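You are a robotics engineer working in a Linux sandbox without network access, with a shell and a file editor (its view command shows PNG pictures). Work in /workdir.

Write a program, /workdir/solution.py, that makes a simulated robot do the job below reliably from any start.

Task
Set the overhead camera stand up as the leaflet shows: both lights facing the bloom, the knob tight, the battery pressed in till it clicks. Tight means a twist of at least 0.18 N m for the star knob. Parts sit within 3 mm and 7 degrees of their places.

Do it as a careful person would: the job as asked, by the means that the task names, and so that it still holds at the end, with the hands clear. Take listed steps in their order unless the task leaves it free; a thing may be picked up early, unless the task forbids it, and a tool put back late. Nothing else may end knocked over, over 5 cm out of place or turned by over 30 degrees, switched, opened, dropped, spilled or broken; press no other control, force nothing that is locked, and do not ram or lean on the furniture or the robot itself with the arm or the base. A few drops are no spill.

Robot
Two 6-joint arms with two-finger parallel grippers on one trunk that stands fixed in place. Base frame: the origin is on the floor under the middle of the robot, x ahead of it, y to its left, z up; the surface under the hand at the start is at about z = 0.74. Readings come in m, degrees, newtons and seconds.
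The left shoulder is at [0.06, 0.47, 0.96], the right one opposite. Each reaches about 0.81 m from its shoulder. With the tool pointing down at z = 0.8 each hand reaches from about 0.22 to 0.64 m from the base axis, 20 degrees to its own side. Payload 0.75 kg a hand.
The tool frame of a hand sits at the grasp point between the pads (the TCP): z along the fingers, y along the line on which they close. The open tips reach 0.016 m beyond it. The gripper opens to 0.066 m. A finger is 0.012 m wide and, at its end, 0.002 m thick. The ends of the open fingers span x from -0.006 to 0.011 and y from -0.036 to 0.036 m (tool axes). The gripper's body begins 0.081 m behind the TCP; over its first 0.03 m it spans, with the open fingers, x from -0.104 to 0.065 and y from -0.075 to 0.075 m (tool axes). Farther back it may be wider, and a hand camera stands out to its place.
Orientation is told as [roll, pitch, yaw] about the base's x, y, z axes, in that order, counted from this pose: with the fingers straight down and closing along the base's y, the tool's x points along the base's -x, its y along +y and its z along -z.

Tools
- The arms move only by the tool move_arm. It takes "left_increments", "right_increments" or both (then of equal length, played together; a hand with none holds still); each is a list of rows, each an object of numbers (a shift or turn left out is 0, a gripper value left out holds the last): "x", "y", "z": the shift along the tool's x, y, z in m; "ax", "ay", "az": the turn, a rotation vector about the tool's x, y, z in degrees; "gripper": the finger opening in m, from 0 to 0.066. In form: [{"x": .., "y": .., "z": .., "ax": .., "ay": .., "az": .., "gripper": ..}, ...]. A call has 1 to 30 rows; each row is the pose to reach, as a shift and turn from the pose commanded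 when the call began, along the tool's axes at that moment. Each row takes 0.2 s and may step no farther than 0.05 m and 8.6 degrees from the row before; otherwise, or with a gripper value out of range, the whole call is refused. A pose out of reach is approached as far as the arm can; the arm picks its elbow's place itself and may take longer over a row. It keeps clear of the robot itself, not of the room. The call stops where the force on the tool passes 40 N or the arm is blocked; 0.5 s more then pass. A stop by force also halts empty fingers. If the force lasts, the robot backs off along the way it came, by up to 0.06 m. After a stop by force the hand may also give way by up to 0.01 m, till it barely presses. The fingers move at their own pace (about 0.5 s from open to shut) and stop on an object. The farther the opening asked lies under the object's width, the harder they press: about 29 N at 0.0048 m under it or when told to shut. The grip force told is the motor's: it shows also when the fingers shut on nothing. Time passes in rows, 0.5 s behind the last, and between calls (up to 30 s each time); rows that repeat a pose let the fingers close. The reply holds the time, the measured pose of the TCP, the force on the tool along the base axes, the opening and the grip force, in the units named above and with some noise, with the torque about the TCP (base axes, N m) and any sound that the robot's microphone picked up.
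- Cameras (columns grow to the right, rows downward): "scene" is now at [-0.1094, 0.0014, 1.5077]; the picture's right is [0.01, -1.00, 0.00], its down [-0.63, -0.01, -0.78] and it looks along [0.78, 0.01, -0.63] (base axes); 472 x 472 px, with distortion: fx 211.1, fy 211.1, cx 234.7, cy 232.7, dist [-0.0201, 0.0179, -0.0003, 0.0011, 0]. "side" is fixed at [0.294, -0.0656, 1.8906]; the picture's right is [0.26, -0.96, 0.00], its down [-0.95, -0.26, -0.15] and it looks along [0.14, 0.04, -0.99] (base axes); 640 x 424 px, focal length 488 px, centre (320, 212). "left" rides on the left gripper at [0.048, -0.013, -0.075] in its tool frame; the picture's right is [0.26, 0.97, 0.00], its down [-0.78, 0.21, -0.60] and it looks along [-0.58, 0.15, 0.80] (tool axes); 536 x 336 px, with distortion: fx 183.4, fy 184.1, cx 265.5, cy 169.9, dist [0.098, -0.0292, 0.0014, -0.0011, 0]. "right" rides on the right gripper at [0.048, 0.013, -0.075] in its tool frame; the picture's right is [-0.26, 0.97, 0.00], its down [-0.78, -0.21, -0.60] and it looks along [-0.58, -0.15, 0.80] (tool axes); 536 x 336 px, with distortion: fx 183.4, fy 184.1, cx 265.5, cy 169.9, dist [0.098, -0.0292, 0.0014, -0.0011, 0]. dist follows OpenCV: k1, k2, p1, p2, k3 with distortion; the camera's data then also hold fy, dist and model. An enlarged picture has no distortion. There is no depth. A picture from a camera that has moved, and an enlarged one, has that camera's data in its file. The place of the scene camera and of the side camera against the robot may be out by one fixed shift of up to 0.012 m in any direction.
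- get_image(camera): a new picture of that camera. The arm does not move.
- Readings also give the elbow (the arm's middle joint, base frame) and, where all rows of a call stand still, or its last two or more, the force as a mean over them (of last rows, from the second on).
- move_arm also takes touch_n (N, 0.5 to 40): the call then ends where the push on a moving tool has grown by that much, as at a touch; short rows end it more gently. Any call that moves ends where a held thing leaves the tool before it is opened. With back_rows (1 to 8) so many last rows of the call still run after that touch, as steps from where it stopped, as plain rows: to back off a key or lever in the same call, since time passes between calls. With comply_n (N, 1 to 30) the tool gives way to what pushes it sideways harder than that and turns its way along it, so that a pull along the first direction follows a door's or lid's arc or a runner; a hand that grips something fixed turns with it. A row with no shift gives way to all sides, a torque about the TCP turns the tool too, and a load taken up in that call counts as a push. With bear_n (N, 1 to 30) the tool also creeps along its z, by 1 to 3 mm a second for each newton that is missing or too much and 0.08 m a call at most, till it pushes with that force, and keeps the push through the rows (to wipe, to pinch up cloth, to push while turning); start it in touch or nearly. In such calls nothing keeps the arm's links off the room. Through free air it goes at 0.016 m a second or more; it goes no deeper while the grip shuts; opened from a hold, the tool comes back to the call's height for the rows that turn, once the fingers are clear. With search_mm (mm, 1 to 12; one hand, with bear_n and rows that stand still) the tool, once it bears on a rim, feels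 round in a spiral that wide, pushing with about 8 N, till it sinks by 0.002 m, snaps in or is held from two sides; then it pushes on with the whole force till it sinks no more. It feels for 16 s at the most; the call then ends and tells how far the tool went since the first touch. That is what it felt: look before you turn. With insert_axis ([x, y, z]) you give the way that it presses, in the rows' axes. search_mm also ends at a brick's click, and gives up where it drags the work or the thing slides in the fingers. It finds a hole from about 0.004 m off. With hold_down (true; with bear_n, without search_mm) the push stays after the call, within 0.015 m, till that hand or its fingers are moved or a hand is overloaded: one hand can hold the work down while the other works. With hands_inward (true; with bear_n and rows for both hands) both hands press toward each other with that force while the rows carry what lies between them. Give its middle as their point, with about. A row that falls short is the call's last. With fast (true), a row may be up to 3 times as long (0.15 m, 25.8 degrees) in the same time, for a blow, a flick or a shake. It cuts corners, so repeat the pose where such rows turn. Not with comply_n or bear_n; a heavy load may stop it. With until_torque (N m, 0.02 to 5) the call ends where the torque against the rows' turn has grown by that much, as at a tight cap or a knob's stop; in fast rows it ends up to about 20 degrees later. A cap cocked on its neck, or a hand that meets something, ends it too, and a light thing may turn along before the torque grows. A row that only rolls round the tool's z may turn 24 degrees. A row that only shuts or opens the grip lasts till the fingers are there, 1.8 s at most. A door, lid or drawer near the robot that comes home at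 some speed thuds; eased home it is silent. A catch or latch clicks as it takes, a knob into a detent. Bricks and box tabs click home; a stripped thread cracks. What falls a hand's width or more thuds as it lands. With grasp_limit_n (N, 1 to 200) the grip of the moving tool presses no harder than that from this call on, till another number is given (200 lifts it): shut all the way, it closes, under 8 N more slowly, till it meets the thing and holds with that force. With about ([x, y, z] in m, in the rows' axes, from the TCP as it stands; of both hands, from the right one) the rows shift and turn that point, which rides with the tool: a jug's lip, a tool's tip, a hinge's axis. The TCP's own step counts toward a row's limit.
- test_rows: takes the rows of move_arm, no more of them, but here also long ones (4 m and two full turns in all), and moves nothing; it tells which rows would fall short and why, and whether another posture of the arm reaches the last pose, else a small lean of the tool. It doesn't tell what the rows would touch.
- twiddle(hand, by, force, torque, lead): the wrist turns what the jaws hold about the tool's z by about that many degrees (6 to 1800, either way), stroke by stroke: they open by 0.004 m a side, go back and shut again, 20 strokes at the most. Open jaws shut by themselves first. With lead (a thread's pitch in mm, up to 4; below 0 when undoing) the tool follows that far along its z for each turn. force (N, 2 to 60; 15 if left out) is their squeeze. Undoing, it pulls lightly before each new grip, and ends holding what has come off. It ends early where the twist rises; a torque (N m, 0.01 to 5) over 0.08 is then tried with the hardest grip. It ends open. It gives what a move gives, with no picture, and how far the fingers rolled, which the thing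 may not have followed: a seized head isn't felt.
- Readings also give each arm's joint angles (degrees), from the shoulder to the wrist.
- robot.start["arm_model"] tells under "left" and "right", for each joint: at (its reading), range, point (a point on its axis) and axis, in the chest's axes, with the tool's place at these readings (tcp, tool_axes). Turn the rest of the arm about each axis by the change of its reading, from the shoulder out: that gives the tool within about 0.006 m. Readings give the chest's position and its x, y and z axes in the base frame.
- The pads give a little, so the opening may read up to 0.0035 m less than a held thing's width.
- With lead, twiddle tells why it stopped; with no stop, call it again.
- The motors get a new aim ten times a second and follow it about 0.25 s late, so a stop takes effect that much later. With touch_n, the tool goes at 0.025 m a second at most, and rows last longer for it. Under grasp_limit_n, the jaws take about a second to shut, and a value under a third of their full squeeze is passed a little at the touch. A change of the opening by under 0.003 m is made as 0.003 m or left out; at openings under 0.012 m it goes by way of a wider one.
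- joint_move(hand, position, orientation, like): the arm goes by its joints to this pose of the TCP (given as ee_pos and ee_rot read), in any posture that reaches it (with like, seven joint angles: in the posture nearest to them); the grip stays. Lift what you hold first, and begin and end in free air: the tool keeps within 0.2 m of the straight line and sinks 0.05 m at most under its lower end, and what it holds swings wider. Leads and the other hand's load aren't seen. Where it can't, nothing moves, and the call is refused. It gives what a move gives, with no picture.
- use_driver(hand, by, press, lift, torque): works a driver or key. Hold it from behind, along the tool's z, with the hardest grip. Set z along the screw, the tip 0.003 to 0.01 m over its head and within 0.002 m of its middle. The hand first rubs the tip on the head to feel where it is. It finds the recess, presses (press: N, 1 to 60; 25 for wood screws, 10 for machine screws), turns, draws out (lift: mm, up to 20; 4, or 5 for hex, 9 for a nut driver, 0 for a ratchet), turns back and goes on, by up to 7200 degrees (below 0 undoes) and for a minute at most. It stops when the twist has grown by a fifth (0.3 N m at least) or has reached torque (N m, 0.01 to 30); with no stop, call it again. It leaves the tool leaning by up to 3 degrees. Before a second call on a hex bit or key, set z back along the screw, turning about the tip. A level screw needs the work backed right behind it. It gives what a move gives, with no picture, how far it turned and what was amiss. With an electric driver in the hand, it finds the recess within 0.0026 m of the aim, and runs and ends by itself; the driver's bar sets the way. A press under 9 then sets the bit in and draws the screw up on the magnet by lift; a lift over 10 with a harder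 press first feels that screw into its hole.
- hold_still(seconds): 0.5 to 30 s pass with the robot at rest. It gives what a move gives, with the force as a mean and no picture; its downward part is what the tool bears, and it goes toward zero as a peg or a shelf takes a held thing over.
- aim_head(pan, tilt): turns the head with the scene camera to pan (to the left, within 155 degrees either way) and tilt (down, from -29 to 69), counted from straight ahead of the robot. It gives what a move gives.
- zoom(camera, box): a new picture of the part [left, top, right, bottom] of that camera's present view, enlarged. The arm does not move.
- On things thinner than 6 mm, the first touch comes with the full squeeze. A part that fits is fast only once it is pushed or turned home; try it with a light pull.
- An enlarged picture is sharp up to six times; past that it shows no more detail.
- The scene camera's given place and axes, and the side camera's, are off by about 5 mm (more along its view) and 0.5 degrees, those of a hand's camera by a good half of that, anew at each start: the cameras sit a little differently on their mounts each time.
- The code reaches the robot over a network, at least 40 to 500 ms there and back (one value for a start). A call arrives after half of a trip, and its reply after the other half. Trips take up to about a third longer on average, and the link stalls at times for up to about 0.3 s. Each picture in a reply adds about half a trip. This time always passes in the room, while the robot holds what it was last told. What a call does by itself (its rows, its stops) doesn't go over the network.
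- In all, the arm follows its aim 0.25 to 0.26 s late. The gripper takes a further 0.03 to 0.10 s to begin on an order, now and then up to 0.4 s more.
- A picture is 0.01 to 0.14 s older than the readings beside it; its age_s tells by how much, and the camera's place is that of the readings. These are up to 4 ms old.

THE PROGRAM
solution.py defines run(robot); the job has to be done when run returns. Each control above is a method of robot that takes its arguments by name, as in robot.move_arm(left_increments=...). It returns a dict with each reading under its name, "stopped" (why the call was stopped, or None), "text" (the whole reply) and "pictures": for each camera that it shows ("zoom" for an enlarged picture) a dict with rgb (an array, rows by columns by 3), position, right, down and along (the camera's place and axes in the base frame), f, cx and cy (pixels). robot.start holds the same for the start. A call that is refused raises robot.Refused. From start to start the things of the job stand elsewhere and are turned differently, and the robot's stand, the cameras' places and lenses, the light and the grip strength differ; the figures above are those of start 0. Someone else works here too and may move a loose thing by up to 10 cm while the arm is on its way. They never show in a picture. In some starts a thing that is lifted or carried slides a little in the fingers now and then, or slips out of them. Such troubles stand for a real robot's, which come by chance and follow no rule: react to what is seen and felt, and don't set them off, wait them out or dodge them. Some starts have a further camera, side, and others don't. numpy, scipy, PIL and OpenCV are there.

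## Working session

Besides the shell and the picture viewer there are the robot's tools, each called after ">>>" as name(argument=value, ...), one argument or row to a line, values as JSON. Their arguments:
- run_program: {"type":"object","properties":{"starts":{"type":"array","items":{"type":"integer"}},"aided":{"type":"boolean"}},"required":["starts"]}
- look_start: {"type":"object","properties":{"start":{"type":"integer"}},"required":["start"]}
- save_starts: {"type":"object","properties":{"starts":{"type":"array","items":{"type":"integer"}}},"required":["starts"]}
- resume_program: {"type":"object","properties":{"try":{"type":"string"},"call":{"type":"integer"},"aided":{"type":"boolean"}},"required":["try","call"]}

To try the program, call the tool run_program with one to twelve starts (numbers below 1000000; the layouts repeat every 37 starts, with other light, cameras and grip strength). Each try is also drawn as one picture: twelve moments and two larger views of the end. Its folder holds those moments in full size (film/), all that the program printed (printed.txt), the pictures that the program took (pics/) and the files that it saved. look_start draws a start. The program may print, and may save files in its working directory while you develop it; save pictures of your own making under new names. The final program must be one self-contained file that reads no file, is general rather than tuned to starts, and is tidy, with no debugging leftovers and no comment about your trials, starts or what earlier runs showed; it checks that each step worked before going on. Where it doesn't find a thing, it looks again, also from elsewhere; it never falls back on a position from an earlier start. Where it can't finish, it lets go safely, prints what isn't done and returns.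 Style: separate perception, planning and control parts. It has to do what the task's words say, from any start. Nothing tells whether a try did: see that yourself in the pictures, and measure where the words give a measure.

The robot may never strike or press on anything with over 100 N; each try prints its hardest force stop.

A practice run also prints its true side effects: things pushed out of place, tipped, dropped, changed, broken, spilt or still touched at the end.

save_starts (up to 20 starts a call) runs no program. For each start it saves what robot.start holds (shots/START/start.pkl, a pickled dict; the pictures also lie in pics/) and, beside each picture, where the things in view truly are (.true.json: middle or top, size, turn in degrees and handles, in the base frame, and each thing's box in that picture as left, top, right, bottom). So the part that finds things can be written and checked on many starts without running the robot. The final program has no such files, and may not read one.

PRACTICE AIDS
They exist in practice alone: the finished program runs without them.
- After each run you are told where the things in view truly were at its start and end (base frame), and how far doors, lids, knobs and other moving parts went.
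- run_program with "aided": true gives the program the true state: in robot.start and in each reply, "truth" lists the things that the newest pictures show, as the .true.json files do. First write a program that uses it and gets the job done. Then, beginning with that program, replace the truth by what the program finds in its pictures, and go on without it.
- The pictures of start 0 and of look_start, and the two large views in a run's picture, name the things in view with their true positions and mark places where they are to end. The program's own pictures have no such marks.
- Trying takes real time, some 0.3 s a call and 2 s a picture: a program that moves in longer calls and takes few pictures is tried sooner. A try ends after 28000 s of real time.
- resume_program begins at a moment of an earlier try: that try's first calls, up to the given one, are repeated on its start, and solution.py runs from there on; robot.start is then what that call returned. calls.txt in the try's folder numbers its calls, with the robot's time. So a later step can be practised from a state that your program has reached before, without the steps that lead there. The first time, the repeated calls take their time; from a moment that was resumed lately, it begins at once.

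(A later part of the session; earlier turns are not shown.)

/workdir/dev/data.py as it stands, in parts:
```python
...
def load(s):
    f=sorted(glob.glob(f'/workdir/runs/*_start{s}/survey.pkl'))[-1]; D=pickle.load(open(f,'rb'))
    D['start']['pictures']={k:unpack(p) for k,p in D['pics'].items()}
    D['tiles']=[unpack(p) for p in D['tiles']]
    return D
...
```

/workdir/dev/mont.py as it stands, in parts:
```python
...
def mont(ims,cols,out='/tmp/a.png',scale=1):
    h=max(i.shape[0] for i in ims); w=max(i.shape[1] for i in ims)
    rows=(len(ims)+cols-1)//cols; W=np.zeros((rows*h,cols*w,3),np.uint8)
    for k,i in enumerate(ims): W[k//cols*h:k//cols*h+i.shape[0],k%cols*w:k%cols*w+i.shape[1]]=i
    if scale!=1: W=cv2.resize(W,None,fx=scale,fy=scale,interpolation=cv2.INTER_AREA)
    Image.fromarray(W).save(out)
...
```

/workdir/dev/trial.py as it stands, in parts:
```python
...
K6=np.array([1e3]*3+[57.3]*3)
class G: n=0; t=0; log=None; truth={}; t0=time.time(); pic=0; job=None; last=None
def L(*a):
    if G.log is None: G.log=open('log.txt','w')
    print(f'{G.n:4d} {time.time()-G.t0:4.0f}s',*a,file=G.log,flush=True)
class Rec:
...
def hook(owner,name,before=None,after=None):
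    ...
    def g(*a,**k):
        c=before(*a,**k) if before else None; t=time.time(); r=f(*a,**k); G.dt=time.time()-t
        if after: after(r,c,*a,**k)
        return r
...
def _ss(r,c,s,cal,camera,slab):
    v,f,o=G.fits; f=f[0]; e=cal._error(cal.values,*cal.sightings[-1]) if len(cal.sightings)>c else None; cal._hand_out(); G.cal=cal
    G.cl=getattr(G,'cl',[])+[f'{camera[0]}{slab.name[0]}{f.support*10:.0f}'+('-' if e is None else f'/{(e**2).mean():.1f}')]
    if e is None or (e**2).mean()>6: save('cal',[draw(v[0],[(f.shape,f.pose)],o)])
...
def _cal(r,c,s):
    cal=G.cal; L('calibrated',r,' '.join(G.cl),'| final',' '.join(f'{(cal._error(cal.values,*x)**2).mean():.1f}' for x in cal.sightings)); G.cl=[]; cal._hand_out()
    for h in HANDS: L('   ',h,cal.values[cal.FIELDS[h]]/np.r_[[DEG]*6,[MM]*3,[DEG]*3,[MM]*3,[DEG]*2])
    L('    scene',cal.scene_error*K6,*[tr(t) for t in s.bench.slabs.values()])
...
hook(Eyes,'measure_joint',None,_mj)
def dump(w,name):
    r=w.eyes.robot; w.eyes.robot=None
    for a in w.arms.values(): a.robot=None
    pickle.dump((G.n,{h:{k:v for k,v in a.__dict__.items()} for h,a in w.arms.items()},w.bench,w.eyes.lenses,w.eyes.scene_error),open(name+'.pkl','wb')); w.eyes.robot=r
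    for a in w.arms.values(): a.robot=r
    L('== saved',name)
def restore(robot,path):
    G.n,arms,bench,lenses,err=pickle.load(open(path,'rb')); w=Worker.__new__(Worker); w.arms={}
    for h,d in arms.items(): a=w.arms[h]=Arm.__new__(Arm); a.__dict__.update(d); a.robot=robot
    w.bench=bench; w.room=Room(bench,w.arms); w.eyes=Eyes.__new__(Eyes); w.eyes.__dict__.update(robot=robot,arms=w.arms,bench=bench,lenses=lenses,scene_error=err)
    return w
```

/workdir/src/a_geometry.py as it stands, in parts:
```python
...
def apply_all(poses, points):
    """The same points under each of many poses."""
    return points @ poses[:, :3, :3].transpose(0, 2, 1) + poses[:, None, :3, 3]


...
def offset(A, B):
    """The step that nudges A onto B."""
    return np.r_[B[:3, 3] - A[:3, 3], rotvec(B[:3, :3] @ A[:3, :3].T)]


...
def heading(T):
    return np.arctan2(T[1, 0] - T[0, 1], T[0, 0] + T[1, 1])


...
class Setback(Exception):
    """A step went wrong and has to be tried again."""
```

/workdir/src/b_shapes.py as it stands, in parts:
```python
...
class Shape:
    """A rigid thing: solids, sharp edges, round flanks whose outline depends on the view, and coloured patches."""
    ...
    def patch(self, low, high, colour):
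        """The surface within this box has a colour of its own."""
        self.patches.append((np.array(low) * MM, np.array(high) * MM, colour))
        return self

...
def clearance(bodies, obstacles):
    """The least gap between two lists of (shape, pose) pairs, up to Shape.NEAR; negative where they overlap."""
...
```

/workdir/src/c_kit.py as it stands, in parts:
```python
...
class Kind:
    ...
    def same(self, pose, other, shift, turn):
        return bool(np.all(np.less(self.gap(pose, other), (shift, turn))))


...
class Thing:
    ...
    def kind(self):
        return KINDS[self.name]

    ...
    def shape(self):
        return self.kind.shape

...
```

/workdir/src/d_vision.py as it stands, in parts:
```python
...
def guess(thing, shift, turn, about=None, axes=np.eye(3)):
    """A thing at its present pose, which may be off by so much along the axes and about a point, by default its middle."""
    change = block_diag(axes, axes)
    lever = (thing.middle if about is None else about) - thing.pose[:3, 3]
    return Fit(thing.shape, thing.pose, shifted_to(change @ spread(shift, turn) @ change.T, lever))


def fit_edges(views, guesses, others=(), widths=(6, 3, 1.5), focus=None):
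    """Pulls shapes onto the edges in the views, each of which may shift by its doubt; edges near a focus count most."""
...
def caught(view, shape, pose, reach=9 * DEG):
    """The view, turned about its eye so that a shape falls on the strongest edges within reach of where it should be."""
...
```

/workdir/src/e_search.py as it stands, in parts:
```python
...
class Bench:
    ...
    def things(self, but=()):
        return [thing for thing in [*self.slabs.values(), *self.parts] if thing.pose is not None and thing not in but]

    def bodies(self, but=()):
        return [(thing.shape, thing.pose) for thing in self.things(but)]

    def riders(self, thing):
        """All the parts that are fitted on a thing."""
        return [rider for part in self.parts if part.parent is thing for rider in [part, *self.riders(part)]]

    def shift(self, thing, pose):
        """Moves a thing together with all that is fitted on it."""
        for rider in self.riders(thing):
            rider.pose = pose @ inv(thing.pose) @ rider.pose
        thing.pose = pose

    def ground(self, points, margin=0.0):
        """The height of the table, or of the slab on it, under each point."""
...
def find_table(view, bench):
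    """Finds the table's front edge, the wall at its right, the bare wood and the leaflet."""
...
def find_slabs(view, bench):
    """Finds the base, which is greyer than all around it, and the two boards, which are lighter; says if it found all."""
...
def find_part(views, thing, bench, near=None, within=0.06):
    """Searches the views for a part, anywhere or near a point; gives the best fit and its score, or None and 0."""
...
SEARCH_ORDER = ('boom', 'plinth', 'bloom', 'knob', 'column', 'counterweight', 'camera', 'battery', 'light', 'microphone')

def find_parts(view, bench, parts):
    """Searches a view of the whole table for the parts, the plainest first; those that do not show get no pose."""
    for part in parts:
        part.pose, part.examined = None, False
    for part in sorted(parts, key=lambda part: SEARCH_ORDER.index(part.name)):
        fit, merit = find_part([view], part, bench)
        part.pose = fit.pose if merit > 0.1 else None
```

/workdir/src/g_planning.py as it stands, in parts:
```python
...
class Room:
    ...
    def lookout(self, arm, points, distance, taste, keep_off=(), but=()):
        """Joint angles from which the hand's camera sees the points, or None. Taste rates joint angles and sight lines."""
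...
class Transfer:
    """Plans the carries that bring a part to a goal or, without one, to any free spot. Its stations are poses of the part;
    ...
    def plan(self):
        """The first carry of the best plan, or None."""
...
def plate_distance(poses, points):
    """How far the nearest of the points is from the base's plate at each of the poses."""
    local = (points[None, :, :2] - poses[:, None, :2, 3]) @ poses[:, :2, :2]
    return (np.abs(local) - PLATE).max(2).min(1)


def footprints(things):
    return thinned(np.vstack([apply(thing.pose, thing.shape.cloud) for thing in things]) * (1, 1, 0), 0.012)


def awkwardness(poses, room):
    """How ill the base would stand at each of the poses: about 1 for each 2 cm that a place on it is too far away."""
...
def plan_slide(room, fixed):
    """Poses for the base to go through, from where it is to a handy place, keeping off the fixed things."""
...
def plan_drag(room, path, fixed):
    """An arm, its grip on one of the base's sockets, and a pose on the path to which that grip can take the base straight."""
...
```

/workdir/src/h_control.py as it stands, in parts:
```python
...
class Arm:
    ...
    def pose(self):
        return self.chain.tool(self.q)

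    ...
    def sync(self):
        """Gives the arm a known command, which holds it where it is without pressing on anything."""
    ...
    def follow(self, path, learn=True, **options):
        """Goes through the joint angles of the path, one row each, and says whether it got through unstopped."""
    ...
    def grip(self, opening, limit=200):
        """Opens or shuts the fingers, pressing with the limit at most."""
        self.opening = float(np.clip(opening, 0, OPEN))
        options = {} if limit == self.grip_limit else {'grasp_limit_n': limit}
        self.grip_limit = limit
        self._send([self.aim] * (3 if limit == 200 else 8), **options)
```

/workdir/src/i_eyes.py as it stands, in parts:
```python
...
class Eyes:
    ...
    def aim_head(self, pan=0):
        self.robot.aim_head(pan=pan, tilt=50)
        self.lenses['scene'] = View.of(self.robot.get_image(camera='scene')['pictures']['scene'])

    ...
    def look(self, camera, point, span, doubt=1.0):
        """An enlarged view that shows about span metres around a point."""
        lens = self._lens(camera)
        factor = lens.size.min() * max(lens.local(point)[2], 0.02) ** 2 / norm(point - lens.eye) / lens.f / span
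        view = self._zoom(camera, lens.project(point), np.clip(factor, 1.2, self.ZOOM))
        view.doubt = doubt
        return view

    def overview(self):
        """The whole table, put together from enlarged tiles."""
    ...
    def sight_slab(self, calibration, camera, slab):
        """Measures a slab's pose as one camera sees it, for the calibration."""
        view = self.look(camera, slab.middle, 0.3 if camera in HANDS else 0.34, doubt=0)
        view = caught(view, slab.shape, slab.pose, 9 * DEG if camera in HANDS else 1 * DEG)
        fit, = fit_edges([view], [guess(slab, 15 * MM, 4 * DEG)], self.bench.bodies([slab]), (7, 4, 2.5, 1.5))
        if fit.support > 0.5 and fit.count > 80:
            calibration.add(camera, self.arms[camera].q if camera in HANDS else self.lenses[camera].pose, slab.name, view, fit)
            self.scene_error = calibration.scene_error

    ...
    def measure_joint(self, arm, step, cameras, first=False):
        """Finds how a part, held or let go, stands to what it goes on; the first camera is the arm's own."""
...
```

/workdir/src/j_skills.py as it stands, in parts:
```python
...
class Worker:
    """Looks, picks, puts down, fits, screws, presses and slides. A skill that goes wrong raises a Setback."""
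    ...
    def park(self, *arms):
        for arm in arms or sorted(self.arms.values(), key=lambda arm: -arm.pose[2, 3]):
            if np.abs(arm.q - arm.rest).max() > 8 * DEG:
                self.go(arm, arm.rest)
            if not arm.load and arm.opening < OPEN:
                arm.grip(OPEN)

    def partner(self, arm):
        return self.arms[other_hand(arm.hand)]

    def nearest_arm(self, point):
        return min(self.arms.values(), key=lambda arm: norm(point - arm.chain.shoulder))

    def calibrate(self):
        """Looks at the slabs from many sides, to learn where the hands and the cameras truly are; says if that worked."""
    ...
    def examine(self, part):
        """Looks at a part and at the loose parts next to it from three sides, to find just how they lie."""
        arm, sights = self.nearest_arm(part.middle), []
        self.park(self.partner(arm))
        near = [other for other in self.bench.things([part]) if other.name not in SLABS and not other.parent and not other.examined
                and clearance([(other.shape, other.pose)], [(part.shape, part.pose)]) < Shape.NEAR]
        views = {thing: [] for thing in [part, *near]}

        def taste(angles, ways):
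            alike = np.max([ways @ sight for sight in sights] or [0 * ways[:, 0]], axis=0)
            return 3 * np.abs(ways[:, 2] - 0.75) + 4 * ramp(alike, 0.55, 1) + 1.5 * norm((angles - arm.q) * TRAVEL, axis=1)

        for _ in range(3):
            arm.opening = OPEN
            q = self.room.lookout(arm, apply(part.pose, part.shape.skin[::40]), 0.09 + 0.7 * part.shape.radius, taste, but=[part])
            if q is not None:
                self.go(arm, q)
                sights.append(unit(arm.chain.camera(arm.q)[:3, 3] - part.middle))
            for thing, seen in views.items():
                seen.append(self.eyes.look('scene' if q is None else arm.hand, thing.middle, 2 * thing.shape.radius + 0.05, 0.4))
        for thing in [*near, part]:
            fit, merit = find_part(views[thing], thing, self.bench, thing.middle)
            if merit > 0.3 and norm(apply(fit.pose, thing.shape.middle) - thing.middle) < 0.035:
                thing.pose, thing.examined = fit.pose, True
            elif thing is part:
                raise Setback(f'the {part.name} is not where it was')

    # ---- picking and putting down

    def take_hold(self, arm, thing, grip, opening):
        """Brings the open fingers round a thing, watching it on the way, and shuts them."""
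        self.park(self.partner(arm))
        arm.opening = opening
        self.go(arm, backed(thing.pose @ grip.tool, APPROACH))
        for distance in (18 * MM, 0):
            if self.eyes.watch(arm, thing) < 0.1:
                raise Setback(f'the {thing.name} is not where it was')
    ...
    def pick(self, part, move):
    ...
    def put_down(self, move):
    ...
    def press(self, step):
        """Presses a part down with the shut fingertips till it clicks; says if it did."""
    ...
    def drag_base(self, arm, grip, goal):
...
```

```bash
cd /workdir; ls runs/018_start9/v runs/018_start22/v; cat runs/018_start9/log.txt | cut -c1-420 | head -20; python3 - <<'E'
import glob,cv2,sys
sys.path.insert(0,'dev')
from mont import mont
fs=sorted(glob.glob('runs/018_start*/v/*_cal.jpg'))
mont([cv2.imread(f)[...,::-1] for f in fs][:9],3)
E
```

```text
runs/018_start22/v:
0016_survey.jpg
0028_cal.jpg

runs/018_start9/v:
0018_survey.jpg
0020_cal.jpg
0032_cal.jpg
0042_cal.jpg
0069_cal.jpg
  18   14s True
  18   25s survey front 0.218 wall -0.62 base [403.   92.1] 176 [] 11s
  82  104s calibrated True sb9/0.0 sp6/14.8 sg9/0.2 lb9/0.1 lb9/0.4 lb9/0.1 lp8/0.6 lp6/9.1 lp8/0.4 lp9/0.2 lp8/0.4 lp7/8.3 lb9/0.6 lb9/0.4 lb9/0.1 lb9/0.5 rb9/0.1 rb9/0.1 rb9/0.4 rg8/0.1 rg7/0.8 rg8/0.3 rg9/0.2 rg8/7.8 rg8/0.1 rb9/0.6 rb9/0.3 rb9/0.6 rb9/0.2 | final 1.3 29.1 0.4 2.7 0.3 0.7 0.7 12.3 0.3 0.1 0.6 9.7 0.1 0.4 0.1 0.5 0.3 0.2 0.3 0.2 1.2 0.2 0.4 7.9 0.2 0.8 0.3 0.6 0.2
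  82  104s     left [ 1.8  0.   0.4 -4.2 -0.2  1.6  1.1 -0.1  1.7 -0.1  0.  -0.  -0.3 -0.3 -0.3 -0.3 -0.6]
  82  104s     right [ 1.6  0.6  0.1 -6.  -1.   1.7 -1.   2.1  0.5  0.1  0.   0.1 -1.   2.2  1.7 -0.4 -0.6]
  82  104s     scene [  2.5 -12.1   6.1  -0.1  -0.1  -0.4] [err [ 4.1 -1.7  0.5] tilt 0/0] [err [ 0.1 -1.8  0. ] tilt 0/0 old] [err [ 2.7 -3.8  0. ] tilt 0/0]
  82  104s == saved cal
 104  120s   ! stops so far: 1, the hardest at 40 N stopped in row 4 (left hand): the force on the tool passed its limit at 40 N (the readings are from after the stop); the commanded pose is now the measured one
 105  120s   ! stops so far: 1, the hardest at 40 N
 105  120s Traceback (most recent call last):
  File "solution.py", line 5, in run
    try: go(robot)
         ~~^^^^^^^
  File "solution.py", line 22, in go
    for d in (-4,-8,-12): a.straight(moved(T,d*MM*EZ),pace=0.001,learn=False); L('touch',h,d,offset(T,a.pose)*K6)
                          ~~~~~~~~~~^^^^^^^^^^^^^^^^^^^^^^^^^^^^^^^^^^^^^^^^^
  File "/workdir/src/h_control.py", line 147, in straight
    return self.trace([nudged(self.pose, step * (i + 1) / count) for i in range(count)], **options)
           ~~~~~~~~~~^^^^^^^^^^^^^^^^^^^^^^^^^^^^^^^^^^^^^^^^^^^^^^^^^^^^^^^^^^^^^^^^^^^^^^^^^^^^^^
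  File "/workdir/src/h_control.py", line 141, in trace
```

View /tmp/a.png

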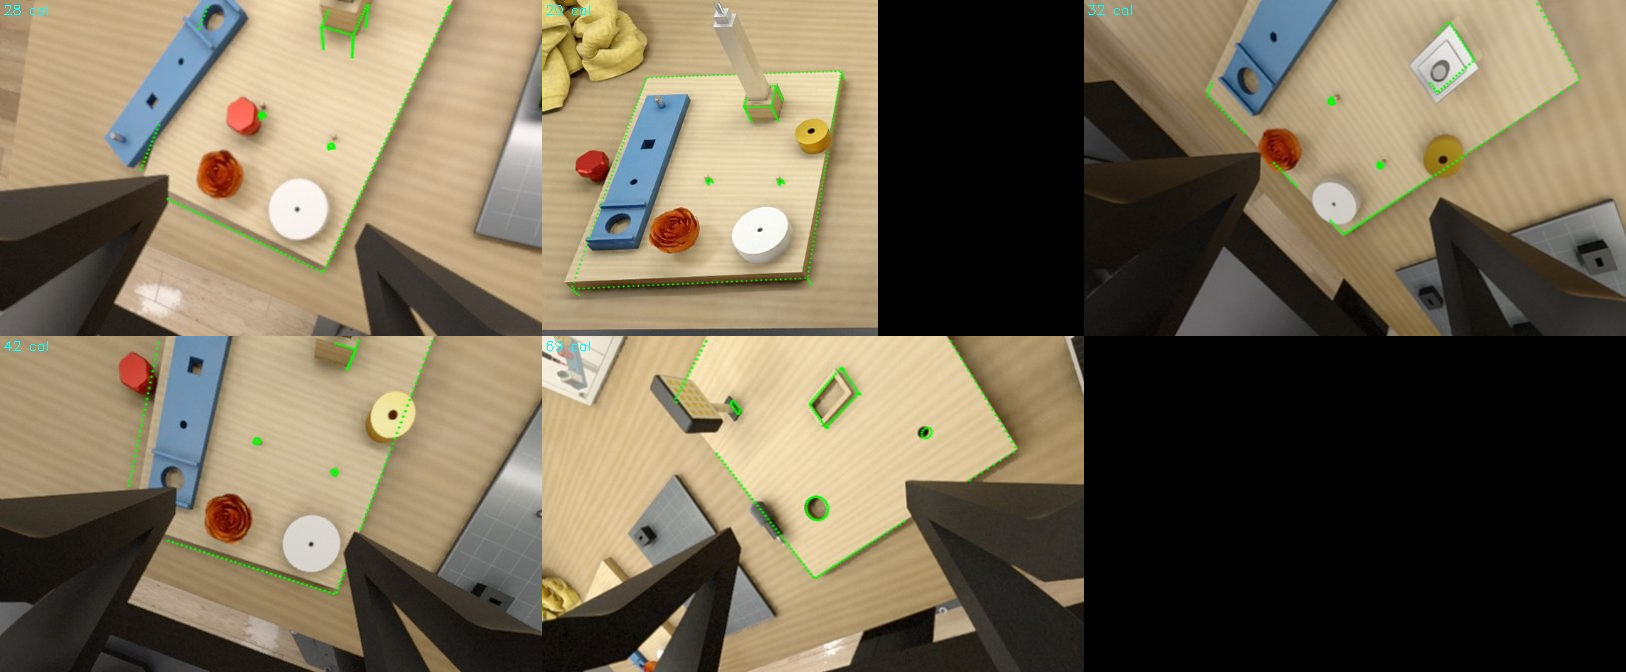

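View /workdir/runs/018_start9/v/0018_survey.jpg

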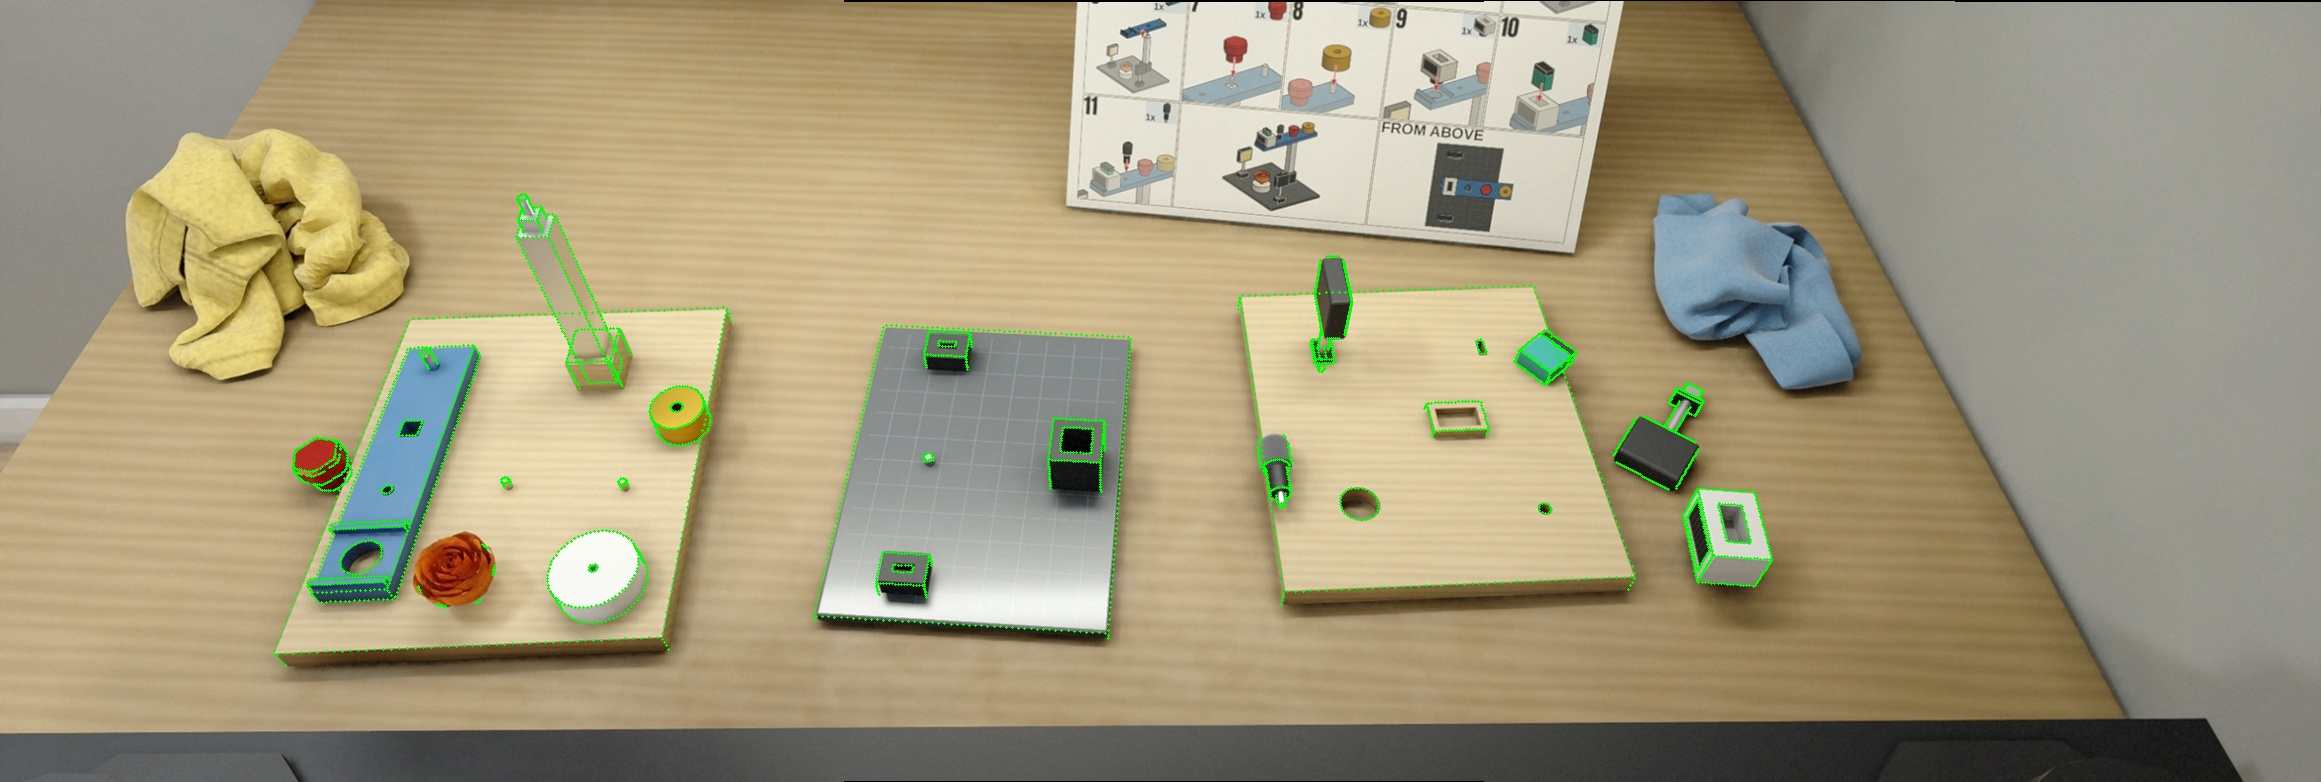

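```bash
cd /workdir; python3 - <<'E'
import re
p='src/i_eyes.py'; s=open(p).read()
old=s[s.index("        view = self.look(camera, slab.middle, 0.3 if"):s.index("        if fit.support > 0.5 and fit.count > 80:")]
new='''        view = self.look(camera, slab.middle, 0.3 if camera in HANDS else 0.34, doubt=0)
        trials = [(trial, fit_edges([trial], [guess(slab, 15 * MM, 4 * DEG)], self.bench.bodies([slab]), widths)[0])
                  for trial in (view, caught(view, slab.shape, slab.pose)) for widths in ((7, 4, 2.5, 1.5), (3, 2, 1.5))]
        view, fit = max(trials, key=lambda trial: trial[1].support * trial[1].count)
'''
s=s.replace(old,new); open(p,'w').write(s)
p='src/e_search.py'; s=open(p).read()
s=s.replace('''    def riders(self, thing):''','''    def loose(self, but=()):
        """The parts whose places are known and that are not fitted yet."""
        return [part for part in self.parts if part.pose is not None and not part.parent and part not in but]

    def neighbours(self, part, pose, within):
        """The loose parts that are within a distance of a part at a pose, the nearest first."""
        gaps = {other: clearance([(other.shape, other.pose)], [(part.shape, pose)]) for other in self.loose([part])}
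        return sorted((other for other in gaps if gaps[other] < within), key=gaps.get)

    def riders(self, thing):''')
old=s[s.index("def find_parts("):]
new='''def find_parts(view, bench, parts):
    """Searches a view of the whole table for the parts, the plainest first; those that do not show get no pose."""
    for part in parts:
        part.pose, part.examined = None, False
    for part in sorted(parts, key=lambda part: SEARCH_ORDER.index(part.name)):
        fit, merit = find_part([view], part, bench)
        part.pose = fit.pose if merit > 0.1 else None
'''
s=s.replace(old,new); open(p,'w').write(s)
p='src/j_skills.py'; s=open(p).read()
old=s[s.index("        near = [other for other in self.bench.things([part])"):s.index("        views = {thing: [] for thing in [part, *near]}")]
s=s.replace(old,"        near = [other for other in self.bench.neighbours(part, part.pose, Shape.NEAR) if not other.examined]\n")
s=s.replace('''    # ---- picking and putting down
''','''    def hunt(self, part):
        """Searches the table for a part with the hands' cameras, patch by patch."""
        for y, x in itertools.product((0, -0.25, -0.5, 0.25, 0.5), (0.36, 0.6)):
            point = np.array([x, y, TABLE])
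            arm = self.nearest_arm(point)
            self.park(self.partner(arm))
            q = self.room.lookout(arm, point[None], 0.2, lambda angles, ways: -4 * ways[:, 2] + norm((angles - arm.q) * TRAVEL, axis=1))
            if q is not None:
                self.go(arm, q)
                fit, merit = find_part([self.eyes.look(arm.hand, point, 0.32)], part, self.bench, point, 0.22)
                if merit > 0.3:
                    part.pose = fit.pose
                    return
        raise Setback(f'the {part.name} is nowhere to be seen')

    # ---- picking and putting down
''')
open(p,'w').write(s)
E
cat > src/k_job.py <<'E'


# ======================================================================================================================
# The job
# ======================================================================================================================

class Job:
    """Works through the leaflet. Whenever something goes wrong, it takes stock and tries again."""

    PATIENCE = 8

    def __init__(self, worker):
        self.worker, self.arms, self.bench, self.room, self.eyes = worker, worker.arms, worker.bench, worker.room, worker.eyes
        self.calibrated = False
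        self.failed_grips = {part: [] for part in self.bench.parts}

    def run(self):
        """Says whether the whole job got done."""
        return self.persist(self.get_ready) and all(self.persist(self.do, step) for step in self.bench.steps)

    def persist(self, task, *arguments):
        for attempt in range(self.PATIENCE):
            try:
                if attempt:
                    self.take_stock()
                task(*arguments)
                return True
            except Setback as setback:
                print(f'Setback: {setback}.')
        return False

    # ---- knowing where things are

    def survey(self):
        """Finds the slabs and all loose parts with the head's camera, the arms being out of the way."""
        self.worker.park()
        for pan in (0, 20, -20):
            self.eyes.aim_head(pan)
            view = self.eyes.overview()
            if find_slabs(view, self.bench):
                find_table(view, self.bench)
                find_parts(view, self.bench, [part for part in self.bench.parts if not part.parent])
                return
        raise Setback('the base or a board does not show')

    def take_stock(self):
        """Empties the hands and looks at everything anew."""
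        for arm in self.arms.values():
            if arm.load and arm.gap < 3 * MM:
                arm.load.pose = None
                arm.carry(None)
            if arm.load:
                self.set_aside(arm.load)
        self.survey()

    def get_ready(self):
        if not self.calibrated:
            self.survey()
            self.calibrated = self.worker.calibrate()
            if not self.calibrated:
                raise Setback('the cameras disagree')
            self.survey()
        self.position_base()

    def position_base(self):
        """Slides the base to where the arms can work on it, taking loose parts out of its way first."""
        base = self.bench['base']
        for _ in range(12):
            movable = [part for part in self.bench.loose() if self.bench.ground(part.middle, -0.02) < TABLE + BOARD_HEIGHT / 1.5]
            fixed = self.bench.things([base, *self.bench.riders(base), *movable])
            path = plan_slide(self.room, fixed)
            if len(path) == 1:
                return
            swept = apply_all(path, base.shape.cloud[::4]).reshape(-1, 3)
            for part in movable:
                if plate_distance(path, footprints([part])).min() < 0.015:
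                    self.set_aside(part, swept)
            self.worker.drag_base(*plan_drag(self.room, path, fixed + movable))
            self.survey()

    # ---- the leaflet's steps

    def carry(self, part, goal=None, keep_off=np.zeros((0, 3))):
        """Picks a part up, unless it is in a hand, and gives the carry that is to follow."""
        if all(arm.load is not part for arm in self.arms.values()):
            self.worker.examine(part)
            move = Transfer(self.room, part, goal, keep_off, shun=self.failed_grips[part]).plan()
            if move is None:
                raise Setback(f'there is no way to grip the {part.name}')
            self.failed_grips[part].append((move.arm.hand, move.start @ move.grip.tool))
            self.worker.pick(part, move)
        move = Transfer(self.room, part, goal, keep_off).plan() or Transfer(self.room, part).plan()
        if move is None:
            raise Setback(f'there is no room to put the {part.name} down')
        return move

    def set_aside(self, part, keep_off=np.zeros((0, 3))):
        self.worker.put_down(self.carry(part, keep_off=keep_off))

    def choose(self, step):
        """The part to use for a step."""
        spare = [part for part in self.bench.parts if part.name == step.name and not part.parent]
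        if all(part.pose is None for part in spare):
            self.worker.hunt(spare[0])
        return max((part for part in spare if part.pose is not None), key=lambda part: part.pose[2, 2])

    def do(self, step):
        if not step.part:
            part = self.choose(step)
            for _ in range(5):
                move = self.carry(part, step.target)
                if move.last and part.kind.same(move.end, step.target, 1 * MM, 1 * DEG):
                    break
                self.worker.put_down(move)
            else:
                raise Setback(f'the {part.name} cannot be turned the right way')
            cameras = self.worker.fit(step, move)
            merit = self.eyes.measure_joint(move.arm, step, cameras)
            part.parent = step.parent
        if step.name == 'battery' and not self.worker.press(step):
            raise Setback('the battery does not click')


def run(robot):
    worker = Worker(robot)
    for arm in worker.arms.values():
        arm.sync()
    Job(worker).run()
    worker.park()
E
python3 - <<'E'
p='/workdir/dev/trial.py'; s=open(p).read()
s=s.replace("def dump(w,name):","""_print=print
def print(*a,**k):
    if 'file' in k: _print(*a,**k)
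    else: L('**',*a)
hook(globals(),'plan_slide',None,lambda r,c,room,fixed:L(' slide',len(r),r[-1][:2,3]*1e3,f'{heading(r[-1])/DEG:.0f} awk {awkwardness(r[[0,-1]],room)} {G.dt:.0f}s'))
hook(Job,'do',lambda s,step:L('== step',step.name),None)
def dump(w,name):""")
s=s.replace("    v,f,o=G.fits; f=f[0]; e=","    v,f,o=G.fits; f=f[0]; e=")
open(p,'w').write(s)
E
cat > solution.py <<'E'
import sys; sys.path.insert(0,'/workdir/dev')
from trial import *
def run(robot):
    robot=Rec(robot)
    try: go(robot)
    except Exception: L(traceback.format_exc())
def go(robot):
    w=Worker(robot); j=Job(w)
    for a in w.arms.values(): a.sync()
    j.survey(); w.calibrate(); j.survey(); dump(w,'cal')
    j.position_base(); dump(w,'base')
    for i,s in enumerate(w.bench.steps):
        j.do(s); dump(w,f's{i}')
    w.park()
E
grep -n "def flat" -A3 src/e_search.py; python3 -c "
import sys; sys.path.insert(0,'dev')
import trial"
```

```text
160:def flat(pose):
161-    return frame(rz(heading(pose)), [*pose[:2, 3], TABLE])
162-
163-
```

```bash
cd /workdir; cat > dev/t_plan.py <<'E'
import sys; sys.path.insert(0,'/workdir/dev')
from trial import *
import trial
trial.G.log=sys.stdout
w=restore(None,sys.argv[1]); b=w.bench; room=w.room; base=b['base']
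movable=[p for p in b.loose() if b.ground(p.middle,-0.02)<TABLE+0.012]
fixed=b.things([base,*movable]); print([p.name for p in movable])
path=plan_slide(room,fixed)
while len(path)>1:
    t=time.time(); arm,g,goal=plan_drag(room,path,fixed); L('drag',arm.hand,g.width,offset(base.pose,goal)*K6,time.time()-t); b.shift(base,goal); path=plan_slide(room,fixed)
for s in b.steps:
    part=next(p for p in b.parts if p.name==s.name and not p.parent)
    for k in range(4):
        m=Transfer(room,part,s.target).plan()
        if m is None: break
        part.pose=m.end
        if m.last: break
    part.pose=s.target; part.parent=s.parent
E
cd /tmp; time python3 /workdir/dev/t_plan.py /workdir/runs/018_start9/cal.pkl
```

```text
  82    0s ** ['light', 'knob', 'camera', 'microphone']
  82    3s  slide 19 [353.1  36.3] -24 awk [179.6   1.1] 3s
  82    4s drag left 0.035 [-20.   0.   0.   0.   0.  50.] 0.5278542041778564
  82    7s  slide 14 [353.1  36.3] -24 awk [148.    1.1] 3s
  82    7s drag left 0.035 [-10.   0.   0.   0.   0.  50.] 0.08786940574645996
  82   10s  slide 9 [353.1  36.3] -24 awk [68.4  1.1] 3s
  82   11s drag left 0.035 [-20. -10.   0.   0.   0.  50.] 0.09656047821044922
  82   14s  slide 4 [353.1  36.3] -24 awk [9.5 1.1] 3s
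  82   14s drag left 0.035 [-10. -30.   0.   0.   0.  10.] 0.09444355964660645
  82   17s  slide 1 [353.1  36.3] -24 awk [1.1 1.1] 3s
  82   17s  plan plinth  left cost 3.2 last True w56 tip [0.  1.6 5.2] tilts 15>15 open 66,66 to [336.8  -0.2 750. ] st 2 chk 8 0.1s
  82   18s  plan bloom  left cost 3.3 last True w44 tip [ 0.   2.3 29.5] tilts 23>22 open 58,58 to [336.8  -0.2 757. ] st 2 chk 4 0.1s
  82   25s  plan light  right cost 16.5 last False w46 tip [ 1.3  0.  66.8] tilts 31>60 open 60,60 to [ 375. -255.  852.] st 450 chk 781 7.2s
  82   28s  plan light  right cost 9.3 last False w46 tip [-1.3  0.  66.8] tilts 60>30 open 60,60 to [ 518.5 -364.3  748. ] st 448 chk 199 2.2s
  82   28s  plan light  right cost 4.4 last True w46 tip [-1.3  0.  65.2] tilts 30>60 open 60,60 to [424.5 -39.3 752. ] st 2 chk 9 0.1s
  82   28s  plan light  right cost 3.0 last True w16 tip [ 0.  0. 60.] tilts 1>nan open 30,30 to [249.2  38.9 752. ] st 2 chk 2 0.0s
  82   28s  plan column  left cost 3.7 last True w20 tip [ 0.   3.7 55.2] tilts 37>37 open 34,34 to [379.6  95.7 750. ] st 2 chk 2 0.0s
  82   29s  plan boom  left cost 3.6 last True w48 tip [ 0. 18.  5.] tilts 0>nan open 62,62 to [368.4  70.6 900. ] st 2 chk 9 0.1s
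  82   29s  plan knob  left cost 3.2 last True w30 tip [ 3.  0. 15.] tilts 1>nan open 44,44 to [379.6  95.7 912. ] st 2 chk 2 0.0s
  82   29s  plan counterweight  left cost 3.0 last True w36 tip [0. 0. 5.] tilts 1>nan open 50,50 to [402.4 146.8 912. ] st 2 chk 2 0.0s
  82   30s  plan camera  right cost 3.4 last True w36 tip [ 1.6  0.  31.2] tilts 16>15 open 50,50 to [336.8  -0.2 898. ] st 2 chk 10 0.1s
  82   30s  plan battery  right cost 5.4 last True w28 tip [ 0.   0.9 19.8] tilts 54>37 open 42,42 to [336.8  -0.2 923. ] st 2 chk 37 0.4s
  82   35s  plan microphone  right cost 5.1 last True w21 tip [ 0.  -1.3 41.2] tilts 37>60 open 35,29 to [358.4  48.2 902. ] st 2 chk 676 4.8s/workdir/dev/trial.py:86: RuntimeWarning: invalid value encountered in arccos
  g=r.grip.tool; tl=lambda P:f'{np.arccos(-(P@g)[2,2])/DEG:.0f}'

real	0m36.166s
user	0m33.763s
sys	0m0.625s
```

```bash
cd /workdir; sed -i 's/np.arccos(-(P@g)\[2,2\])/np.arccos(min(1,-(P@g)[2,2]))/' dev/trial.py
```

```text
(no output)
```

>>> run_program(
  starts=[9,22],
  aided=true,
)

```text
start 9: the program ran to its end; ended at 416 s after 212 calls; force stops 0; side effects: none; picture: runs/019_start9/film.png
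truly, at the start (base frame, m): camera stand base middle [0.409, 0.078, 0.762], turned 176.0 degrees; turntable plinth middle [0.311, 0.321, 0.768], turned -88.0 degrees; sample bloom middle [0.307, 0.406, 0.769], turned -88.0 degrees; mini panel light middle [0.505, -0.169, 0.791], turned -88.0 degrees; mini panel light middle [0.44, -0.415, 0.748], turned 143.0 degrees; square column middle [0.489, 0.363, 0.845], turned -88.0 degrees; boom arm middle [0.402, 0.48, 0.772], turned -88.0 degrees; counterweight middle [0.441, 0.295, 0.768], turned -40.0 degrees; cube camera middle [0.334, -0.414, 0.763], turned 174.0 degrees; microphone middle [0.389, -0.124, 0.769], turned -89.0 degrees; star knob middle [0.409, 0.541, 0.753], turned 109.0 degrees; camera battery middle [0.494, -0.333, 0.765], turned 39.0 degrees; stand parts board middle [0.407, 0.4, 0.764], turned -88.0 degrees; camera gear board middle [0.437, -0.232, 0.753], turned -88.0 degrees
truly, at the end (base frame, m): camera stand base middle [0.315, 0.073, 0.762], turned -61.0 degrees; turntable plinth middle [0.311, 0.321, 0.768], turned -88.0 degrees; sample bloom middle [0.307, 0.406, 0.769], turned -88.0 degrees; mini panel light middle [0.505, -0.169, 0.791], turned -88.0 degrees; mini panel light middle [0.44, -0.415, 0.748], turned 143.0 degrees; square column middle [0.489, 0.363, 0.845], turned -88.0 degrees; boom arm middle [0.402, 0.48, 0.772], turned -88.0 degrees; counterweight middle [0.441, 0.295, 0.768], turned -40.0 degrees; cube camera middle [0.334, -0.414, 0.763], turned 174.0 degrees; microphone middle [0.389, -0.124, 0.769], turned -89.0 degrees; star knob middle [0.409, 0.541, 0.753], turned 109.0 degrees; camera battery middle [0.494, -0.333, 0.765], turned 39.0 degrees; stand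 parts board middle [0.407, 0.4, 0.764], turned -88.0 degrees; camera gear board middle [0.437, -0.232, 0.753], turned -88.0 degrees; camera stand leaflet middle [0.747, -0.195, 0.873], turned -98.0 degrees

start 22: the program ran to its end; ended at 276 s after 124 calls; force stops 0; side effects: none; picture: runs/019_start22/film.png
truly, at the start (base frame, m): camera stand base middle [0.505, -0.02, 0.762], turned 3.0 degrees; turntable plinth middle [0.349, 0.22, 0.768], turned -96.0 degrees; sample bloom middle [0.358, 0.304, 0.769], turned -96.0 degrees; mini panel light middle [0.525, -0.29, 0.791], turned -90.0 degrees; mini panel light middle [0.523, -0.493, 0.748], turned -156.0 degrees; square column middle [0.532, 0.234, 0.845], turned -96.0 degrees; boom arm middle [0.439, 0.404, 0.772], turned 60.0 degrees; counterweight middle [0.599, 0.169, 0.759], turned -48.0 degrees; cube camera middle [0.424, -0.514, 0.763], turned -100.0 degrees; microphone middle [0.336, -0.49, 0.75], turned -102.0 degrees; star knob middle [0.418, 0.299, 0.771], turned 101.0 degrees; camera battery middle [0.279, -0.295, 0.747], turned 19.0 degrees; camera gear board middle [0.455, -0.35, 0.753], turned -90.0 degrees; stand parts board middle [0.457, 0.283, 0.764], turned -96.0 degrees
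truly, at the end (base frame, m): camera stand base middle [0.413, -0.008, 0.762], turned -4.0 degrees; turntable plinth middle [0.349, 0.22, 0.768], turned -96.0 degrees; sample bloom middle [0.358, 0.304, 0.769], turned -96.0 degrees; mini panel light middle [0.525, -0.29, 0.791], turned -90.0 degrees; mini panel light middle [0.523, -0.493, 0.748], turned -156.0 degrees; square column middle [0.532, 0.234, 0.845], turned -96.0 degrees; boom arm middle [0.439, 0.404, 0.772], turned 60.0 degrees; counterweight middle [0.599, 0.169, 0.759], turned -48.0 degrees; cube camera middle [0.424, -0.514, 0.763], turned -100.0 degrees; microphone middle [0.336, -0.49, 0.75], turned -102.0 degrees; star knob middle [0.418, 0.299, 0.771], turned 101.0 degrees; camera battery middle [0.279, -0.295, 0.747], turned 19.0 degrees; stand parts board middle [0.457, 0.283, 0.764], turned -96.0 degrees; camera gear board middle [0.455, -0.35, 0.753], turned -90.0 degrees
```

```bash
cd /workdir; cut -c1-330 runs/019_start9/log.txt | head -70; cut -c1-330 runs/019_start22/log.txt | tail -n +8 | head -40
```

```text
  18   21s survey front 0.218 wall -0.62 base [403.1  91.9] 176 [] 11s
  82  108s calibrated True sb9/0.0 sp9/0.3 sg9/0.3 lb9/0.0 lb9/0.4 lb9/0.1 lp8/0.4 lp7/0.4 lp3/0.1 lp8/0.4 lp8/0.5 lp8/0.3 lb9/0.3 lb9/0.1 lb9/0.4 lb9/0.2 rb9/0.1 rb9/0.2 rb9/0.4 rg8/0.1 rg5/0.1 rg8/0.4 rg9/0.2 rg8/0.5 rg8/0.1 rb9/0.4 rb9/0.2 rb9/0.7 rb9/0.3 | final 1.1 0.3 0.6 1.5 0.3 0.2 0.6 0.5 0.1 0.7 0.7 0.3 0.1 0.1 0.3 0.2
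  82  108s     left [ 1.8  0.1  0.4 -4.3 -0.2  1.6  0.3 -0.1  2.2 -0.1  0.1  0.1  0.1 -0.7  0.3 -0.2 -0.6]
  82  108s     right [ 1.5  0.7  0.1 -6.  -0.9  1.6 -1.   2.7  0.3  0.1  0.   0.1 -1.1  2.5  1.  -0.3 -0.6]
  82  108s     scene [  1.7 -11.5   4.4  -0.2  -0.2  -0.3] [err [ 4.7 -2.2  0.5] tilt 0/0] [err [ 1.5 -2.2  0. ] tilt 0/0] [err [ 2.9 -4.1  0. ] tilt 0/0]
  96  127s survey front 0.226 wall -0.64 base [413.7  75.8] 176 [] 11s
  96  127s == saved cal
  96  130s  slide 20 [363.7  25.8] -24 awk [179.8   0.6] 3s
  96  131s  drag left w35 tilt 8 [-20.   0.   0.   0.   0.  50.]
  98  136s    refit watch 0.93 | base s0.95 n224 d[-0.6 -1.1  0.8  0.4 -0.3  0.1] [err [ 4.1 -3.3  1.3] tilt 1/0]
 100  137s    refit watch 0.65 | base s0.94 n182 d[-0.2 -0.6 -0.7 -0.3 -0.3  0. ] [err [ 3.9 -3.9  0.6] tilt 1/0]
 102  138s   hold base gap 34.4/35 [ 0.2 -0.3 -0.1  0.1 -0.1 -0. ]
 122  160s survey front 0.226 wall -0.64 base [411.6  92.7] -154 [] 10s
 122  163s  slide 17 [361.6  22.7] -24 awk [201.8   0.5] 3s
 122  163s  drag left w35 tilt 8 [-30. -20.   0.   0.   0.  50.]
 124  168s    refit watch 0.94 | base s0.95 n223 d[ 1.5 -1.1  0.8  0.4 -0.   0.1] [err [ 4.1 -4.4  1.3] tilt 0/0]
 126  168s    refit watch 0.65 | base s0.96 n183 d[-0.3 -0.1 -0.4 -0.1 -0.2 -0. ] [err [ 3.8 -4.5  0.9] tilt 0/0]
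 129  170s   hold base gap 34.4/35 [ 0.6  0.2  0.2 -0.2 -0.2  0.2]
 149  191s survey front 0.226 wall -0.64 base [388.6  98. ] -128 [] 9s
 149  195s  slide 14 [368.6  28. ] -28 awk [159.2   0.4] 3s
 149  195s  drag left w35 tilt 0 [-10. -10.   0.   0.   0.  50.]
 151  200s    refit watch 0.96 | base s0.95 n210 d[ 1.4 -0.8  0.5  0.3  0.2  0.2] [err [ 4.  -3.7  1. ] tilt 0/0]
 153  201s    refit watch 0.70 | base s0.96 n177 d[ 0.5  0.2 -0.3  0.  -0.3  0. ] [err [ 4.5 -3.6  0.6] tilt 0/0]
 155  202s   hold base gap 34.4/35 [ 0.6  0.2 -0.2  0.3  0.1 -0.2]
 175  225s survey front 0.226 wall -0.64 base [379.  110.2] -99 [] 9s
 175  229s  slide 11 [369.   30.2] -29 awk [125.5   0.5] 3s
 175  229s  drag left w35 tilt 0 [  0. -30.   0.   0.   0.  50.]
 177  234s    refit watch 0.90 | base s0.91 n238 d[ 0.1 -0.7 -0.6 -0.2 -0.   0.2] [err [ 3.1 -3.5 -0.1] tilt 0/0]
 179  235s    refit watch 0.68 | base s0.93 n220 d[-0.1  0.2  0.8  0.1  0.1 -0.2] [err [ 3.  -3.3  0.8] tilt 0/0]
 181  236s   hold base gap 34.4/35 [ 0.1  0.1 -0.2  0.1 -0.2 -0.2]
 201  259s survey front 0.226 wall -0.64 base [367.8 103. ] -73 [] 10s
 201  263s  slide 9 [367.8  23. ] -23 awk [71.2  0.6] 4s
 201  263s  drag left w35 tilt 0 [  0. -80.   0.   0.   0.  50.]
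 203  268s    refit watch 0.87 | base s0.93 n239 d[ 0.5 -0.9 -0.6 -0.2 -0.1 -0.3] [err [ 3.3 -3.9 -0.1] tilt 0/0]
 205  269s    refit watch 0.67 | base s0.89 n232 d[ 0.1  0.3  0.3  0.  -0.2 -0. ] [err [ 3.3 -3.5  0.2] tilt 0/0]
 210  272s   hold base gap 34.4/35 [ 0.   0.2  2.3  0.1  0.  -0.1]
 211  274s   ! stopped in row 23 (left hand): the held thing left the tool; the commanded pose is now the measured one
 212  275s Traceback (most recent call last):
  File "solution.py", line 5, in run
    try: go(robot)
         ~~^^^^^^^
  File "solution.py", line 11, in go
    j.position_base(); dump(w,'base')
    ~~~~~~~~~~~~~~~^^
  File "/workdir/src/k_job.py", line 78, in position_base
    self.worker.drag_base(*plan_drag(self.room, path, fixed + movable))
    ~~~~~~~~~~~~~~~~~~~~~^^^^^^^^^^^^^^^^^^^^^^^^^^^^^^^^^^^^^^^^^^^^^^
  File "/workdir/dev/trial.py", line 50, in g
    c=before(*a,**k) if before else None; t=time.time(); r=f(*a,**k); G.dt=time.time()-t
                                                           ~^^^^^^^^
  File "/workdir/src/j_skills.py", line 260, in drag_base
    arm.trace([nudged(start, step * (i + 1) / count) @ held for i in range(count)], learn=False)
    ~~~~~~~~~^^^^^^^^^^^^^^^^^^^^^^^^^^^^^^^^^^^^^^^^^^^^^^^^^^^^^^^^^^^^^^^^^^^^^^^^^^^^^^^^^^^
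  File "/workdir/src/h_control.py", line 141, in trace
    return self.follow(path, **options)
           ~~~~~~~~~~~^^^^^^^^^^^^^^^^^
  File "/workdir/src/h_control.py", line 115, in follow
    if not self._send(aims + aims[-1:], **options):
           ~~~~~~~~~~^^^^^^^^^^^^^^^^^^^^^^^^^^^^^
  File "/workdir/src/h_control.py", line 86, in _send
    if self._call([back @ self.chain.told(aim) for aim in batch], **options):
       ~~~~~~~~~~^^^^^^^^^^^^^^^^^^^^^^^^^^^^^^^^^^^^^^^^^^^^^^^^^^^^^^^^^^^
  File "/workdir/src/h_control.py", line 62, in _call
    return self._move(rows, **options)
           ~~~~~~~~~~^^^^^^^^^^^^^^^^^
  File "/workdir/src/h_control.py", line 72, in _move
    raise Setback(f'the {self.hand} arm {reply["stopped"]}')
trial.Setback: the left arm stopped in row 23 (left hand): the held thing left the tool; the commanded pose is now the measured one

  94  127s  slide 13 [383.9  -9.4] -17 awk [94.3  0.9] 3s
  94  128s  drag left w35 tilt 22 [-120.   10.    0.    0.    0.  -20.]
  96  132s    refit watch 0.91 | base s0.91 n320 d[-0.6 -1.1  0.5  0.1 -0.1  0.1] [err [-1.7 -0.5  1. ] tilt 0/0]
  98  133s    refit watch 0.73 | base s0.92 n290 d[ 0.3 -0.2  0.2  0.   0.   0.2] [err [-1.4 -0.8  1.2] tilt 0/0]
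 100  134s   hold base gap 34.3/35 [ 0.5 -0.3 -0.8  0.2  0.   0.1]
 118  156s survey front 0.250 wall -0.74 base [411.5  -7.3] -4 [] 10s
 118  159s  slide 4 [381.5   2.7] -24 awk [10.6  0.8] 4s
 124  168s    find camera NONE
 124  168s Traceback (most recent call last):
  File "solution.py", line 5, in run
    try: go(robot)
         ~~^^^^^^^
  File "solution.py", line 11, in go
    j.position_base(); dump(w,'base')
    ~~~~~~~~~~~~~~~^^
  File "/workdir/src/k_job.py", line 77, in position_base
    self.set_aside(part, swept)
    ~~~~~~~~~~~~~~^^^^^^^^^^^^^
  File "/workdir/src/k_job.py", line 98, in set_aside
    self.worker.put_down(self.carry(part, keep_off=keep_off))
                         ~~~~~~~~~~^^^^^^^^^^^^^^^^^^^^^^^^^
  File "/workdir/src/k_job.py", line 86, in carry
    self.worker.examine(part)
    ~~~~~~~~~~~~~~~~~~~^^^^^^
  File "/workdir/src/j_skills.py", line 84, in examine
    raise Setback(f'the {part.name} is not where it was')
trial.Setback: the camera is not where it was
```

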